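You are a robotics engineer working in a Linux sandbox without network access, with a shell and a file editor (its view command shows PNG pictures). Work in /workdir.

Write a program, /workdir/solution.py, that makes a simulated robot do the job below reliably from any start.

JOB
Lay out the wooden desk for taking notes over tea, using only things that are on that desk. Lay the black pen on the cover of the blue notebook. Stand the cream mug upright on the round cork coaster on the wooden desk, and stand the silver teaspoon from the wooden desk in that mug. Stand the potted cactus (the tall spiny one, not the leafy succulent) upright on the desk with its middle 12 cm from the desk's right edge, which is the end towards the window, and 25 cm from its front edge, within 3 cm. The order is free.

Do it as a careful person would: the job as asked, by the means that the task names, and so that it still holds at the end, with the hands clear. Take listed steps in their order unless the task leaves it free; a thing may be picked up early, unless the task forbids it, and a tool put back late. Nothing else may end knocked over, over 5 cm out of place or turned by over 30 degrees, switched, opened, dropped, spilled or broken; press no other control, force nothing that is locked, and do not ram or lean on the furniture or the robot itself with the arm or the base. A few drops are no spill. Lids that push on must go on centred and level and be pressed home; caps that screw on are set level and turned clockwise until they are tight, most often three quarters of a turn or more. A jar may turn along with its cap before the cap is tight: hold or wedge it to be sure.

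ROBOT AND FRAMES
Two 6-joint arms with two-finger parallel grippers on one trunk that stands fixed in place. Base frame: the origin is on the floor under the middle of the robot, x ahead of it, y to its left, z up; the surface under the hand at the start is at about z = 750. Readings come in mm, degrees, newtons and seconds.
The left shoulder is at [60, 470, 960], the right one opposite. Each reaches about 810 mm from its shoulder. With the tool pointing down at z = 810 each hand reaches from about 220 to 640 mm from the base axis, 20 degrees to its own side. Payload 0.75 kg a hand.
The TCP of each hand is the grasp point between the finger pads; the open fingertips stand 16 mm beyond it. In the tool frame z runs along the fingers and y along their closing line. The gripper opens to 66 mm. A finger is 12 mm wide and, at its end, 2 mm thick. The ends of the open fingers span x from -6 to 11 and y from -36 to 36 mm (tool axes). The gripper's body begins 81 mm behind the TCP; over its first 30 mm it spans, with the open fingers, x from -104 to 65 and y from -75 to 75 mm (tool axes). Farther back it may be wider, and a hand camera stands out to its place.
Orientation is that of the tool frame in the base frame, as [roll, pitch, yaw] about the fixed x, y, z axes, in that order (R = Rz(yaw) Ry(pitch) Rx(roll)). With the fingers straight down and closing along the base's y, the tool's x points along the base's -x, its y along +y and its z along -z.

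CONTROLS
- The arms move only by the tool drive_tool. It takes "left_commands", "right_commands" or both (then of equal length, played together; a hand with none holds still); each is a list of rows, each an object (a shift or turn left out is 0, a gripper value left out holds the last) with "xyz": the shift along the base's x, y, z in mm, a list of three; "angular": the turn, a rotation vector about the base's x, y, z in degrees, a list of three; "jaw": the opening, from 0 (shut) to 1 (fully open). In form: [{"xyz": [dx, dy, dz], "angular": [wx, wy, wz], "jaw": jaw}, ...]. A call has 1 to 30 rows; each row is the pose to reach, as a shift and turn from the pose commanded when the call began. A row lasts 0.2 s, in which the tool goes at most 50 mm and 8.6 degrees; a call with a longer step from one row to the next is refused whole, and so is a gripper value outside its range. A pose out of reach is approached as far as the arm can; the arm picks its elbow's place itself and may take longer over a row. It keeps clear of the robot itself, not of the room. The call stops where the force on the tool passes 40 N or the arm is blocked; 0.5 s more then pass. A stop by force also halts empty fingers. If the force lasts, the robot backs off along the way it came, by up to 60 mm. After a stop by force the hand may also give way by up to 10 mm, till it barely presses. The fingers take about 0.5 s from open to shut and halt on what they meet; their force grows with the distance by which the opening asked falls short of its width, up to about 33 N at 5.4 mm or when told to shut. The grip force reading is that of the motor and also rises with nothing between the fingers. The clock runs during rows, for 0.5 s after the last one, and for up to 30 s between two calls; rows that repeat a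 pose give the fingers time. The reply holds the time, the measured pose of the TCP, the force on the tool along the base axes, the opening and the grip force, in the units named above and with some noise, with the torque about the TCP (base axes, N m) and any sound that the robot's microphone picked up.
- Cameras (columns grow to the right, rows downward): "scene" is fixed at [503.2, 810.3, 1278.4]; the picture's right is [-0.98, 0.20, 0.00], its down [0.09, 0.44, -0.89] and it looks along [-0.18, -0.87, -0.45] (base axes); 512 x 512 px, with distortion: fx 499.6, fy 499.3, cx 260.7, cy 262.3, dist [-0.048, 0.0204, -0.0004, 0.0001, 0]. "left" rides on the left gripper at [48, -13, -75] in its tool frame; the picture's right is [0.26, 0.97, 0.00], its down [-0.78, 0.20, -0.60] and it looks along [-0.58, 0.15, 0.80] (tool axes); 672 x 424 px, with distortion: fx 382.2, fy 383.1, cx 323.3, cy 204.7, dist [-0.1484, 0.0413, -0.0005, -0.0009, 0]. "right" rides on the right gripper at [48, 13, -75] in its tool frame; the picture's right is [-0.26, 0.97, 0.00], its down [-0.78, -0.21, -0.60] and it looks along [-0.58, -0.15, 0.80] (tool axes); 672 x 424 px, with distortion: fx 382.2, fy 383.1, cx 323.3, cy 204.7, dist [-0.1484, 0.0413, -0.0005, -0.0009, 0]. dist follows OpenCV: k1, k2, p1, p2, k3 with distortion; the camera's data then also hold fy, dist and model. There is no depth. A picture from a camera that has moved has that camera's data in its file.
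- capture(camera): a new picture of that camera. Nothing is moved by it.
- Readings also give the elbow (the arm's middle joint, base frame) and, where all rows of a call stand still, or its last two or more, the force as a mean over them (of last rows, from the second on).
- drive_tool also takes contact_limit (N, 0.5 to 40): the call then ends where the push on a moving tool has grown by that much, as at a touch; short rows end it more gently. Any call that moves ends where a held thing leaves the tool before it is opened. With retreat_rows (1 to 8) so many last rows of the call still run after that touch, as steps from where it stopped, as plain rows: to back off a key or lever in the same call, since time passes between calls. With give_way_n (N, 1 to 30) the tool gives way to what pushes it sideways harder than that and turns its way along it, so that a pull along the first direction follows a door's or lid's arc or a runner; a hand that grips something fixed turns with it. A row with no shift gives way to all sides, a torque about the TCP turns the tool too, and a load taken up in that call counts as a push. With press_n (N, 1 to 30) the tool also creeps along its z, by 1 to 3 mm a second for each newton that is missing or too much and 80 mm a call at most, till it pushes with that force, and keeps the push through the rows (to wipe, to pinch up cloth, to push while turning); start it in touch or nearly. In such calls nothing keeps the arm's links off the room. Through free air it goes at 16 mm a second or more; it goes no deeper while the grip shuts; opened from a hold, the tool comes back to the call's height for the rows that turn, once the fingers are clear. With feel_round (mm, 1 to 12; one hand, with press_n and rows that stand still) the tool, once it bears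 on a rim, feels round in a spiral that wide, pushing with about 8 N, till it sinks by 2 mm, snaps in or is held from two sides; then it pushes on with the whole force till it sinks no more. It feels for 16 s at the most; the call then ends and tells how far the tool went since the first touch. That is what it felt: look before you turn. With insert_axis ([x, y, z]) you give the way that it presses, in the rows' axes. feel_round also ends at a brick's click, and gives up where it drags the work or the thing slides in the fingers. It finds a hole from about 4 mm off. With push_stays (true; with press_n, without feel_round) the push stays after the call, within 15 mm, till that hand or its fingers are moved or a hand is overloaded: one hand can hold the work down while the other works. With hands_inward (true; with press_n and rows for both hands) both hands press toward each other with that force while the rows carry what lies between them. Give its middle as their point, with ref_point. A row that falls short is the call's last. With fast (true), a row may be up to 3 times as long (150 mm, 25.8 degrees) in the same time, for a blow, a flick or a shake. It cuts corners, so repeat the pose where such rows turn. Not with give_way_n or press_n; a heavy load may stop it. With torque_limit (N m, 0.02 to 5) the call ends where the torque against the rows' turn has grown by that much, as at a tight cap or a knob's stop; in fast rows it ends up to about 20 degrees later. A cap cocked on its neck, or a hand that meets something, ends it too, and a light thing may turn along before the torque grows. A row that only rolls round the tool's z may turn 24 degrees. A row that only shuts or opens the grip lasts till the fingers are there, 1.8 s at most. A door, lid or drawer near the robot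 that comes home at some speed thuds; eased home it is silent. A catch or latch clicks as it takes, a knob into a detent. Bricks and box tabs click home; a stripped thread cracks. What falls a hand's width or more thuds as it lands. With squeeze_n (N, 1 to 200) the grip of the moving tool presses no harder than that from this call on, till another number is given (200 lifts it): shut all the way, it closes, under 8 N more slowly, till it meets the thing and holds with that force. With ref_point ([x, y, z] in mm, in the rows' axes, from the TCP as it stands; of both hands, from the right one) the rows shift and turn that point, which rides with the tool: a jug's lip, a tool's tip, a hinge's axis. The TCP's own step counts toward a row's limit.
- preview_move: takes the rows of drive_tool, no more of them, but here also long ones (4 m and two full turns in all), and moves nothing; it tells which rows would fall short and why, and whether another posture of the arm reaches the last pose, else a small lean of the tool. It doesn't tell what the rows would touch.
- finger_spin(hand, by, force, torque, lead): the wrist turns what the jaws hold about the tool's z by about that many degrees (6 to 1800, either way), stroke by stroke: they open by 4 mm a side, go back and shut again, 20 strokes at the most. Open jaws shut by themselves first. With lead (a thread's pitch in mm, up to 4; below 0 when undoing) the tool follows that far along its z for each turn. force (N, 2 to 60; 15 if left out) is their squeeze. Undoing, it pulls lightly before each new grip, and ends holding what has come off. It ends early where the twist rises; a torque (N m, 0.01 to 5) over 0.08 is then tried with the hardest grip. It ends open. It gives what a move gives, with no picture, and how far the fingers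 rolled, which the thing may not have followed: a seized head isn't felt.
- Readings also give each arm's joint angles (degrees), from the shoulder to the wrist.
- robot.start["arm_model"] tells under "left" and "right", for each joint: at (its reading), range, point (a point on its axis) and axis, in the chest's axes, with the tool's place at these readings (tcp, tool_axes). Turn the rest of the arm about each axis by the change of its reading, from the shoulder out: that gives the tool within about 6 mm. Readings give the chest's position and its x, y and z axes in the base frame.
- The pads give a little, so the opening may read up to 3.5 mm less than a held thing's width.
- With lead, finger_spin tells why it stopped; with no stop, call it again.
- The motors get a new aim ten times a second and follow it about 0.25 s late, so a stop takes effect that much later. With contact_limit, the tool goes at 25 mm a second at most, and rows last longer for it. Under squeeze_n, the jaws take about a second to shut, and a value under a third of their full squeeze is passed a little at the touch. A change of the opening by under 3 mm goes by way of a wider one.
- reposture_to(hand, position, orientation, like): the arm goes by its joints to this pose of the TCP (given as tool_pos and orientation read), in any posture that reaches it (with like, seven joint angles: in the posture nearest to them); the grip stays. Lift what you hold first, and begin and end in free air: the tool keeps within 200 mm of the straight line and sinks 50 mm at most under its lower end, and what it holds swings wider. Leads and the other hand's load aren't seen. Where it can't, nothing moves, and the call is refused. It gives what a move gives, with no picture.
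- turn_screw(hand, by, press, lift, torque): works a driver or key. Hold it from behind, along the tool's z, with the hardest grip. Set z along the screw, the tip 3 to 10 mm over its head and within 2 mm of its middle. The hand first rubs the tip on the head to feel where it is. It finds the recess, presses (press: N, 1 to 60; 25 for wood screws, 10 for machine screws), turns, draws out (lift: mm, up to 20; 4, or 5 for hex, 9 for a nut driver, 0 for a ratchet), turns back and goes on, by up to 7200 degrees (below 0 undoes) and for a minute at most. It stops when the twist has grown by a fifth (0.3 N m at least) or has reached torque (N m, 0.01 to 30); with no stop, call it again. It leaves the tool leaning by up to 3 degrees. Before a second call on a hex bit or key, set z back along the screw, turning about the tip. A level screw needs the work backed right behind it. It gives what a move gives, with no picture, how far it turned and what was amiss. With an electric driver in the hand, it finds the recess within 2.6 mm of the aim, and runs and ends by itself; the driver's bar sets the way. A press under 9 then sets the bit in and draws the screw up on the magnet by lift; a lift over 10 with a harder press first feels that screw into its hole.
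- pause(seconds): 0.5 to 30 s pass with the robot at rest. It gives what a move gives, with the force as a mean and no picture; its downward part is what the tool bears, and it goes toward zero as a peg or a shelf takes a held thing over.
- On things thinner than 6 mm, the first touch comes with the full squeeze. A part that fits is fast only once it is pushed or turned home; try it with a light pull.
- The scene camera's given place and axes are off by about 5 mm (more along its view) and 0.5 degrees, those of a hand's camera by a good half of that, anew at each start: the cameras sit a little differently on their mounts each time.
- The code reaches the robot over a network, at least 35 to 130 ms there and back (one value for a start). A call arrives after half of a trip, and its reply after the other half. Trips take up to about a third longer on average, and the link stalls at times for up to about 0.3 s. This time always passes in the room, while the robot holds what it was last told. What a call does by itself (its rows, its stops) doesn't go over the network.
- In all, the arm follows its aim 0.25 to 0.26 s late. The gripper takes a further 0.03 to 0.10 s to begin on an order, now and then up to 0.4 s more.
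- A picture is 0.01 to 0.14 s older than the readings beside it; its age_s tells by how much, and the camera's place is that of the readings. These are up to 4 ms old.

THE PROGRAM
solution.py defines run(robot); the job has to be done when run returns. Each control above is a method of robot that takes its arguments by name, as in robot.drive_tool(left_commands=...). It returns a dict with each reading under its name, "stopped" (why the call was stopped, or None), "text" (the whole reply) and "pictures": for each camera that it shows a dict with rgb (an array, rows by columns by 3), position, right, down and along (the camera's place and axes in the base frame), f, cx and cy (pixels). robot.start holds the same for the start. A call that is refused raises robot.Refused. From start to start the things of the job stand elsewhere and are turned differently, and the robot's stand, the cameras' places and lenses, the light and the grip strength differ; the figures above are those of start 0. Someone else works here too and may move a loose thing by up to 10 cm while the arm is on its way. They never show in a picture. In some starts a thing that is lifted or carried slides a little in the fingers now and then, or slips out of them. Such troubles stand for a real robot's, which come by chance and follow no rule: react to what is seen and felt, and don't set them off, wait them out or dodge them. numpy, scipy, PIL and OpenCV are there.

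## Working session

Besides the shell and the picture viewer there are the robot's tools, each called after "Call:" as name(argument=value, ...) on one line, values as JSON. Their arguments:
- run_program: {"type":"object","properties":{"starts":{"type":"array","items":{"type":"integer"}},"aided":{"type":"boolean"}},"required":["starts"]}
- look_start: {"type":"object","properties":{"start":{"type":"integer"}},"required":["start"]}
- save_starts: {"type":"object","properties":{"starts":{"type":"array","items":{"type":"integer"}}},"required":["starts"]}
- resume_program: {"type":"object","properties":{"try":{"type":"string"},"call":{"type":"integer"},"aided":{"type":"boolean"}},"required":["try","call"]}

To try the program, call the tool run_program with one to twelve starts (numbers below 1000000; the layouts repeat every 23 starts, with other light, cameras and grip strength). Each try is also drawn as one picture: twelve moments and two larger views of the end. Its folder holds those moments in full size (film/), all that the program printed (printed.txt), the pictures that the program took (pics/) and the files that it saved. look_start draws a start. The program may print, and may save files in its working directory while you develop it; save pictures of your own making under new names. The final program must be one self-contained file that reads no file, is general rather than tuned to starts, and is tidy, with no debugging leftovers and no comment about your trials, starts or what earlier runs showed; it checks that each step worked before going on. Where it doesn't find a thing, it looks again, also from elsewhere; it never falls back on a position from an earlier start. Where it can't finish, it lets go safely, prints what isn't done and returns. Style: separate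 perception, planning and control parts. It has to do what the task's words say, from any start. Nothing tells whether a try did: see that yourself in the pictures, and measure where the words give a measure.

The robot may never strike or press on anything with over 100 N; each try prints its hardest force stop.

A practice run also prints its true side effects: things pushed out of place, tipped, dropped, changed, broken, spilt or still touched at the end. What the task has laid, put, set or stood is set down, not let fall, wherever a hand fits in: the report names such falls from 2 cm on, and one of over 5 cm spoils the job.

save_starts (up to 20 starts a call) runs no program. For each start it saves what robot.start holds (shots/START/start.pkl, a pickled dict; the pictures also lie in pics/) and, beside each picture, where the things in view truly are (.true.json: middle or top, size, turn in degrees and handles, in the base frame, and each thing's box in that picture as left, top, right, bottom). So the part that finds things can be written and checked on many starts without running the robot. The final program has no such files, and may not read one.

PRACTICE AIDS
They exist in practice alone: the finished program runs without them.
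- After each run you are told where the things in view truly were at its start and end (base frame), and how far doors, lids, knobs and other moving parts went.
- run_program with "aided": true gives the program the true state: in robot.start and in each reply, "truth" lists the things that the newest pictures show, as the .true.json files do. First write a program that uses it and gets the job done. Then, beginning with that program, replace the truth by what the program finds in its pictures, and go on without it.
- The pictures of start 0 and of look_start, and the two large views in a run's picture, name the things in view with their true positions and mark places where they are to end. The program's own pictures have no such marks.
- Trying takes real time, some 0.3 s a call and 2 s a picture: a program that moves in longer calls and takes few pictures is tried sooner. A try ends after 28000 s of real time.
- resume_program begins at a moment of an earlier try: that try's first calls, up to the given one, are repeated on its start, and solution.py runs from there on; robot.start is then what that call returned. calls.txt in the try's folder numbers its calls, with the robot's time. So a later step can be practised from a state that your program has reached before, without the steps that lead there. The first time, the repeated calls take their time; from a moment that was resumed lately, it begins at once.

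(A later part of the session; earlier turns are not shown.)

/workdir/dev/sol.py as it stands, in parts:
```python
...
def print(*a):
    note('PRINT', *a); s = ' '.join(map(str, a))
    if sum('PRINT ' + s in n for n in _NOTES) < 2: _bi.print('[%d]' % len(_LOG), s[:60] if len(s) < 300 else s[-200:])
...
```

View /workdir/view/a.png

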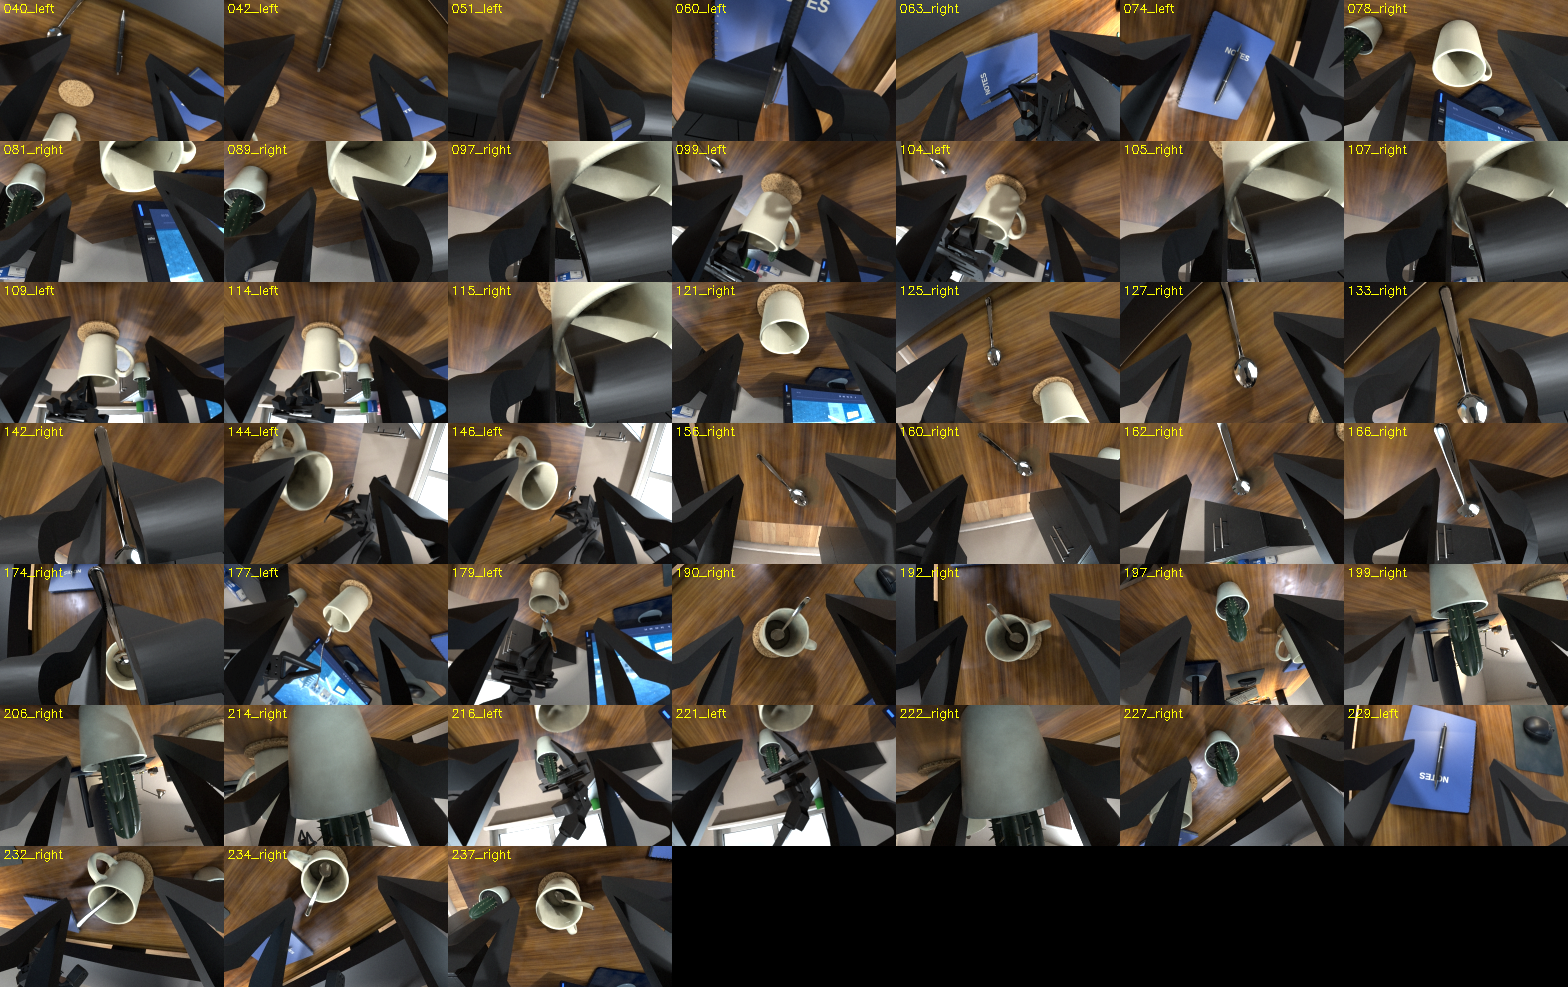

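View /workdir/view/b.png

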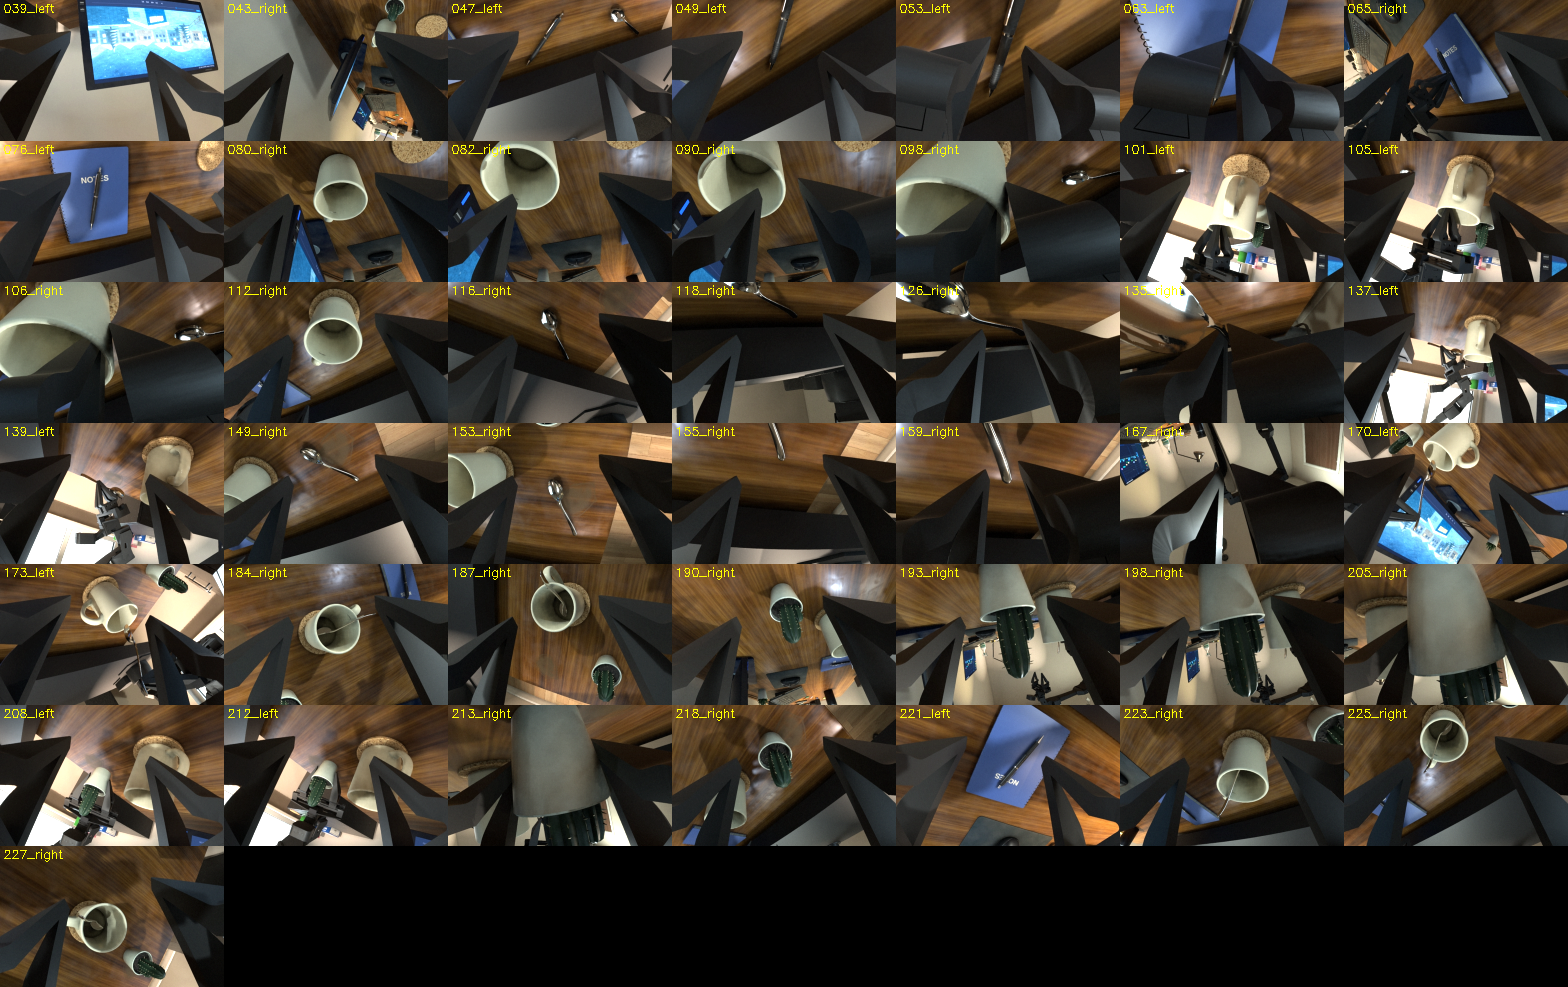

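View /workdir/view/c.png

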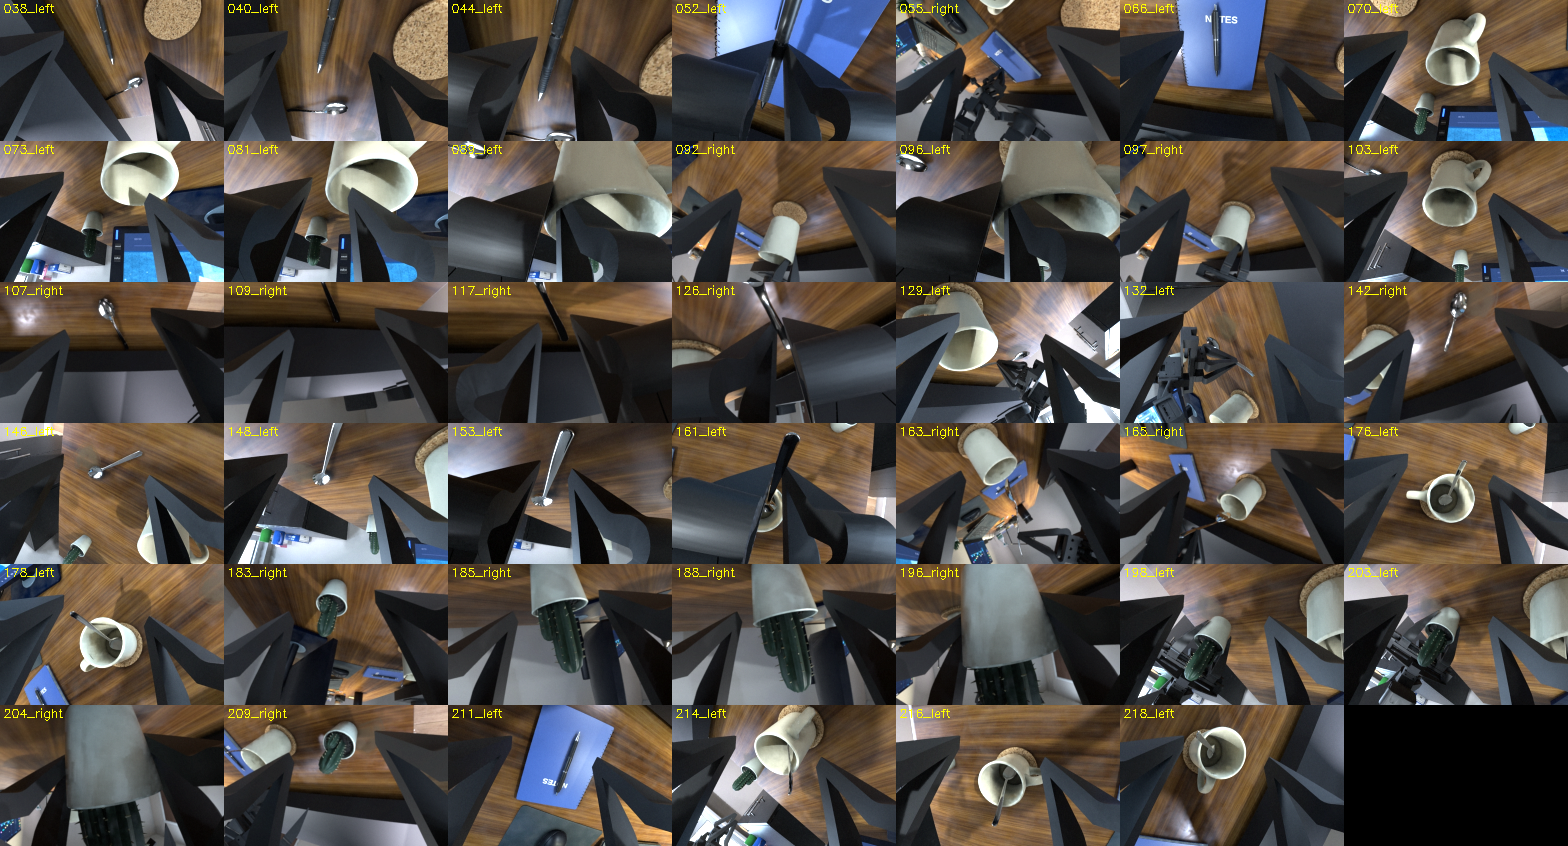

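View /workdir/view/d.png

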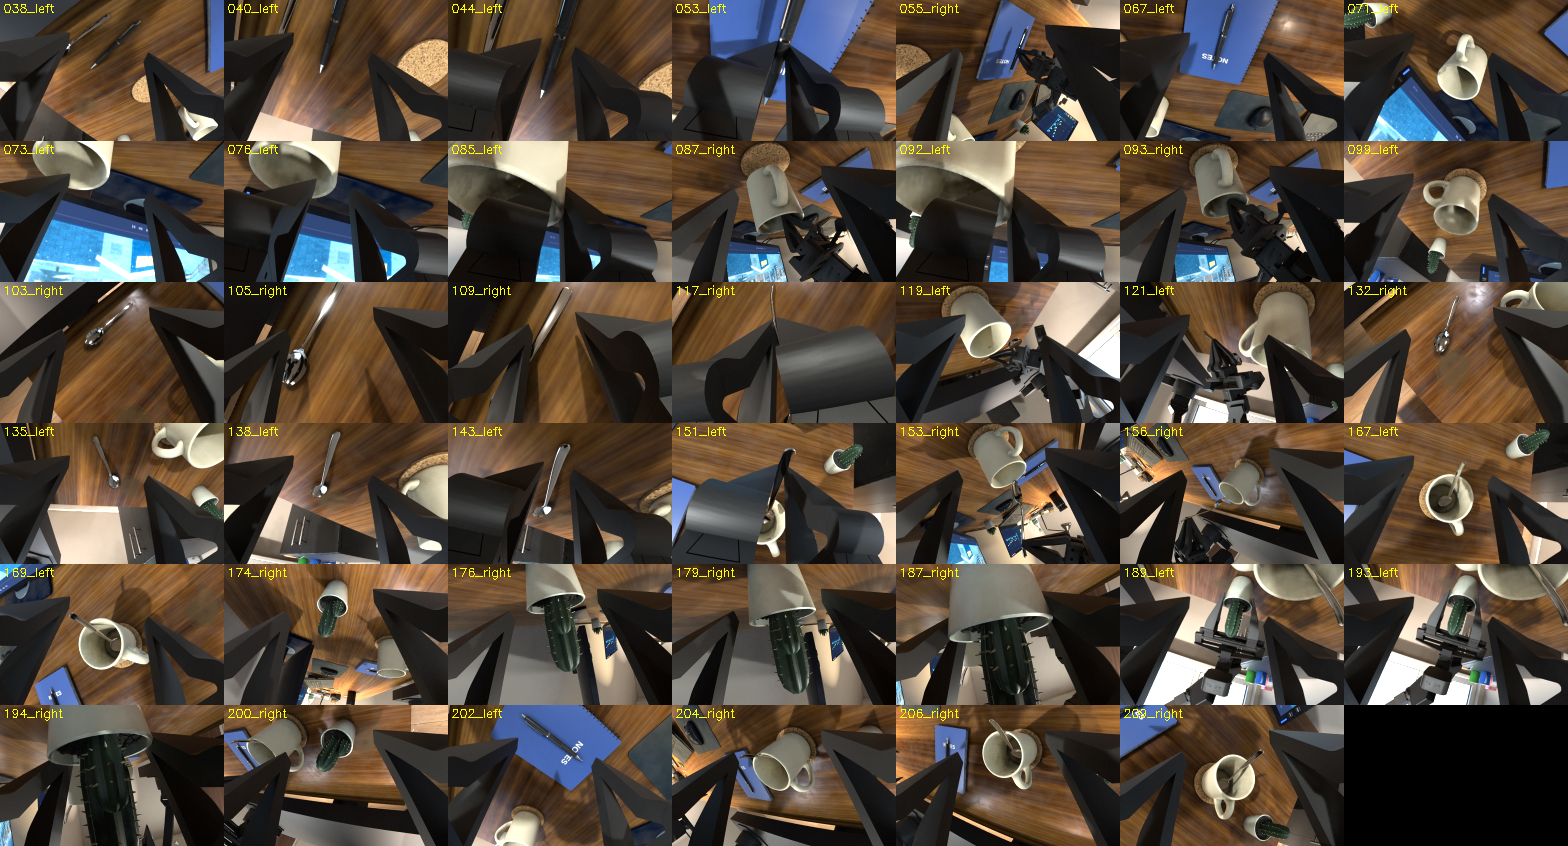

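```bash
cd /workdir && for r in runs/027_start1000 runs/030_start777777; do cmp solution.py $r/solution.py && echo same; done; grep -n -E "^(import|from) " solution.py; grep -n -E "print\(|open\(|imwrite|imread|np\.(save|load)|sleep|truth" solution.py; python3 - <<'E'
import ast,tokenize
src=open('/workdir/solution.py').read()
for t in tokenize.generate_tokens(open('/workdir/solution.py').readline):
    if t.type==tokenize.COMMENT and '====' not in t.string: print(t.start[0],t.string)
for n in ast.walk(ast.parse(src)):
    if isinstance(n,(ast.FunctionDef,ast.ClassDef)) and ast.get_docstring(n): print(n.name+':',' '.join(ast.get_docstring(n).split()))
E
```

```text
same
same
6:import contextlib
7:import copy
8:import itertools
9:import re
10:from collections import namedtuple
12:import cv2
13:import numpy as np
14:from scipy.spatial.transform import Rotation
2178:            print(f"{name}: {trouble}")
2225:        print("Not done:", NOT_DONE[name])
22 # Geometry and kinematics
167 # Perception: pictures and self-calibration
290 # joint zeros
291 # the camera on its mount
292 # the arm on the trunk
436 # Perception: the things on the desk
799 # Perception: the desk and what else stands on it
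1080 # Planning: free space, ways through it, places to look from
1166 # the robot itself keeps the hand, as its motors read it, this far from the trunk
1341 # Planning: grasps and places
1588 # Control
1778 # The job: looking
1970 # The job: moving the things
turn: Rotation matrices about axis 0, 1 or 2 for an array of angles.
frame: Homogeneous transforms from arrays of rotations and origins.
turn_between: Rotation vector, in base axes, that takes pose a to pose b.
tool_axes: Fingers down, leaning by tilt so that they point toward heading, then rolled about themselves.
combinations: Every combination of the given values, as one flat array for each argument.
ArmModel: Kinematics of one arm in terms of its joint readings, given its shoulder's frame and the joints' zero errors.
read_joints: An arm's joint vector; unless it is stretched, its tool's pose tells that finer than its joints' readings.
finger_corners: Corners of the hull of one finger in the tool frame.
Grid: A level raster: rows run along the base's x and columns along its y.
View: One picture without lens distortion, the pose of its camera, and the pixels that show the room.
Calibration: Learns the joints' zero errors and how the cameras sit, by matching the desk's grain between views.
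Part: A convex piece of a thing: points of its hull in the thing's frame, and its colour.
strip: A piece that is symmetric about the xz plane, given as (x, half width, z).
Thing: A thing at a pose, with how well the pictures bear that out (support) and how much of it they show (seen).
colour_evidence: How much each pixel looks like a colour, from 0 to 1.
Sight: A view made ready for finding things in it, with the known things that stand in the way left out.
mosaic: Mean evidence of a colour on a level grid, and the number of views of each cell.
footprint_kernels: Filters for the inside of a footprint and for the bands on its two sides.
likely_poses: The places where the thing's colours fill its footprint and stop at its border, best first.
outline: Points along the thing's silhouette in a view, with their outward directions in the picture.
nudged: A pose after a move: three shifts along a pivot's axes and three turns about them, as mm at the lever's end.
edge_profiles: Edge strength across each shown point of the outline, and how a move takes the point across it.
Edges: The edges that the pictures show round a thing's outline.
fit_outline: Shifts and turns a resting thing till its outline lies on edges in the pictures.
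fit_in_grip: Shifts and turns a held thing, as far as the fingers let it, till its outline lies on edges.
find_in_grip: How a thing hangs in the fingers, in which it may have slid down and swung round.
turn_to_handle: The upright mug's pose, turned so that its handle lies where the pictures show it.
candidates: Matches for a thing that rests at height z within a grid, best first.
spoon_poses_in: Poses of the spoon with its bowl down in the mug, the bowl's tip off the middle toward heading.
stands_out: How much shades differ in the same way from those on both sides, from 0 to 1.
rim_breaks: For each second degree round the mug's rim, how much it looks crossed by something.
spoon_votes: How well a thin line along each pose's x shows in the mug's opening, across its rim and beyond it.
find_spoon_in: The spoon as it would lean on the mug's rim, where the pictures bear that out best.
Desk: The desk top: a frame at its front right corner, x along the right edge and y along the front edge.
desk_surface: Points at which several views agree on the grain, which lie on the desk, and the direction across the grain.
colour_cast: By how much one camera's views show these points of the desk off the usual shades of its wood.
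edge_steps: How sharply the wood begins at lines that lie at offsets along one axis of a frame.
find_desk: Finds the edges as the lines, just outside the grain that was seen, at which the wood ends. The back edge counts along with the front edge, which the trunk may hide.
screen_layers: Three images of a view: where a screen is lit, where none is, and the pattern on the screen.
ScreenPlane: What the views show on an upright plane, which is the yz plane of a pose.
find_monitor: The monitor, as a slab on the upright plane on which the views agree best about the screen's picture.
clutter_distances: For each cell of the desk grid, the distance to the nearest part of the desk that something unknown covers.
Scene: What is known of the desk and the things on it; it is kept up to date from pictures.
hand_spheres: The fingers and then the rest of the hand as spheres (x, y, z, radius) in the tool frame.
arm_spheres: The hand and the forearm as spheres in the base frame, for an array of joint vectors.
body_points: Points that fill a thing, in its own frame.
part_distance: Distance of points from the box or cylinder round a part.
workable: Whether joint vectors keep off the joints' stops, the stretched elbow and the straight wrist.
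Space: The room that one arm has: the desk, all that stands on it, the trunk and the other arm.
flat_grasps: Tool poses that pinch a pen or a spoon's handle with the fingertips down on what it lies on. The fingers tilt along the thing. At a cost they close askew, or lean across it, which lifts one off a flat handle.
skew_of: By how much fingers that shut on a thin thing turn it, till it lies square between them.
pinched: The poses of a thing once the fingers have shut on it.
mug_grasps: Tool poses that pinch the mug's wall from above, leaning along the wall.
pot_grasps: Tool poses that take the cactus by its pot, well under the rim, with the fingers closing level.
final_places: The poses in which a thing may be let go to do its part of the job.
leaning_too: The places, and at a cost the same with a lean from which a thing rights itself.
is_done: Whether a thing is, as far as is known, where the job wants it.
tightness: Cost of passing this close to something.
strain: Cost of postures near the ends of the arm's range.
plan_puts: Ways to set a thing down, best first, as (index of the hold, Put); holds are its poses in the tool frame.
carry_path: Joint path that takes the load to the pose above its place, or None.
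lift_shifts: The shifts that raise a thing, and draw it out from under an overhang or in from the end of the reach.
plan_pick: The best grasp of a thing by one arm from which it can be brought to one of the places, or None.
best_pick: The best pick by any of the arms, which stand at these postures; or None.
free_places: Poses on bare desk round a place, at which a thing may be put down for the time being.
halfway_places: Free places from which a thing is easier to bring to its final place than from where it is.
Trouble: A step did not work out.
ForceStop: The robot ended a move because of its force reading.
Arms: Drives the soft joints along joint paths, leading each joint by the lag that it has shown in that direction.
posture: Joint vector for a station that is given for the right hand as place and (heading, tilt, roll) in degrees.
Rig: The calibrated arms in the room, with what they hold.
key_points: A few points that a picture of the thing should show.
Lookout: Takes the cameras to where they are needed, and keeps the scene up to date from their pictures.
Job: Moves the things one by one, and checks each step.
chain: Elbow, wrist and tool pose for an array of joint vectors.
solve: Joint vectors (elbow up, wrist bent forward) for an array of tool poses; NaN where out of reach.
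project: Pixels of points; those behind the camera land far outside the picture.
sample: Values of an image of this view at pixels; zero outside it.
on_plane: An image of this view as it falls on a raster in space.
cover: Mask of the pixels behind the convex hull of some points.
without: The clear pixels that show neither the trunk nor one of these things.
shades: Log brightness, redness (red over green) and yellowness (green over blue) of every pixel.
mount: Pose of a hand's camera in its tool frame.
learn: Calibrates afresh from these views, with ever narrower searches. The first search sets each arm right in itself; the two arms' views may only begin to match after that.
hands_agree: Whether both hands' cameras put a good part of the wood that they share in the same places.
polish: A last narrow round, in which the things known by now are not taken for desk.
extend: Takes one more view into the calibration, so that it also holds at that posture.
_grain: The view's bare wood on the desk plane, as texture of even contrast.
_match: Rays of two views that meet on the same patches of wood, and in which directions each patch is telling.
_sensitivity: How the camera of a view shifts and turns with each of the errors.
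_land: Where rays meet the desk, and how that changes as the camera shifts and turns.
_adjust: Robust Gauss-Newton steps on the errors, one for each tolerance.
support: How well the outline lies on edges after each of some small moves.
ends: How far the screen may go to each side: up to where the views show that it does not.
surface_under: Height of what a thing rests on at a place.
put: Takes note of where a thing is; a spoon that stands in the mug goes along with the mug.
_prepare: Leaves out of the sights whatever could hide the named thing or be taken for it.
take_stock: Searches the whole desk for the things that are not known.
relocate: Looks for a resting thing round its last known place; tells whether it was found.
find_standing_spoon: Looks for the spoon in the mug; tells whether it stands there.
confirm: Trims a thing's pose by a close view that shows part of it; tells whether it is still there.
find_held: Updates the pose of a thing in the fingers; tells whether the pictures show it there.
gone_from_place: Those of the things that are not where they were, though the pictures show this much of that place.
_distances: For each piece of the surroundings, its name and the distance of the points from it.
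room_round: Least distance of each cloud of points from what is on and round the desk.
clearance: Least free distance round the arm and its load; the fingers and the load may meet what is named in touch.
straight: Joint path on which the tool goes straight to a pose, or None.
is_free: Whether a path keeps the margin, or as much of it as its tight ends allow.
climb: Joint path that takes the hand above a height without turning it, or None.
route: Joint path that climbs to a height, crosses and comes down again, or None.
level_route: Joint path on which the tool only turns about the vertical, as low as is safe, or None.
viewpoints: Postures from which the hand's camera shows the points, best first; sample is any view of that camera. Those are preferred that are near a posture, look along a line, and differ from the places seen from before.
_lags: How far the joints stay from their aims at a posture, when they run up and when they run down.
_drive: Sends joint commands as rows, one for each; raises Trouble where the robot stops short.
_commands: Joint commands, one a row, that take the arm along a path, and the way each joint runs at its end.
_learn: Takes note of the lags after a free move; what goes beyond their leeway is put down to the aim itself.
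follow: Moves one arm or both along joint paths. The friction of a nearly straight arm can read as force enough to stop it in free air; it then goes on slowly.
set_gap: Moves the fingers; a stop by force halts them and eases the arm, so they then get a second go.
relax: Aims the joints at where they are, or by a share of that, so that the arm neither presses nor creeps.
held: The thing in a hand, where the hand has taken it.
grips: Whether the fingers stand as far apart as their load should hold them.
go: Takes a hand to a posture by a free way; tells whether there was one.
slide: Moves the tool straight to a pose, and tells by how much it misses it.
settle: Corrects the tool's place in free air till the readings show it at a pose.
view_of: A calibrated view with the robot's own parts masked.
glance: A sight from where a hand stands.
look: A sight of some points, from a new side, by the first free hand that can show them; else None.
survey: Looks over the desk from high up, calibrates, and finds the desk and all that is on it.
find_monitor: Looks toward the back of the desk with each hand in turn, till the views agree well on the monitor.
find_edges: Measures the desk's edges, with more looks at one that the pictures do not show well.
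locate: Looks at a thing from close by, then from elsewhere, then all over the desk; tells whether it was found.
look_into_mug: Looks into the mug from at least two sides; tells whether the spoon stands in it.
search: Forgets where a thing was, and sweeps the desk for it.
check_bystanders: Follows up things that the pictures show to have been moved; tells whether there were any.
check_hold: Takes note of how a thing now hangs in a hand; tells whether the pictures show it.
watch: Looks, also with the free hand, at a load and at the target under it; tells of each whether it was found.
spaces: The room that each of these arms has while the other one rests.
plan: A pick for a thing, and the places halfway to which it is to go first where it lies awkwardly.
approach: Brings the open hand over the thing; gives the pick as a picture from there corrects it.
grasp: Closes in on the thing, grips it and lifts it.
stand_down: Stands the mug where it is; once it has slid down to the fingertips, it would drag and tip if carried on.
plan_carry: The best way to set the load down at one of the places, and the joint path to just above it.
dip: Lowers the spoon's bowl past the mug's rim; tells whether the spoon stayed as it was in the fingers.
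lower: Lowers the load till it is borne; tells whether it came all the way down.
stands_well: Whether a tall load is seen to stand upright at its place, before it is let go.
deliver: Sets the load down at its final place, or at one of the places halfway, going by pictures of both.
move: One go at taking a thing to its place, or halfway.
put_aside: Sets a load down on bare desk, or failing that on whatever is under it.
open_on: Opens the fingers on what they held, which is then taken to rest about where it was.
recover: Empties a hand, opens it and draws it clear.
attempt: Runs a step; where it goes wrong, says so and frees the hands.
explore: Surveys the desk, and where that fails, again from elsewhere.
work: Works till a last look at every thing shows the job done, or the tries are used up.
```

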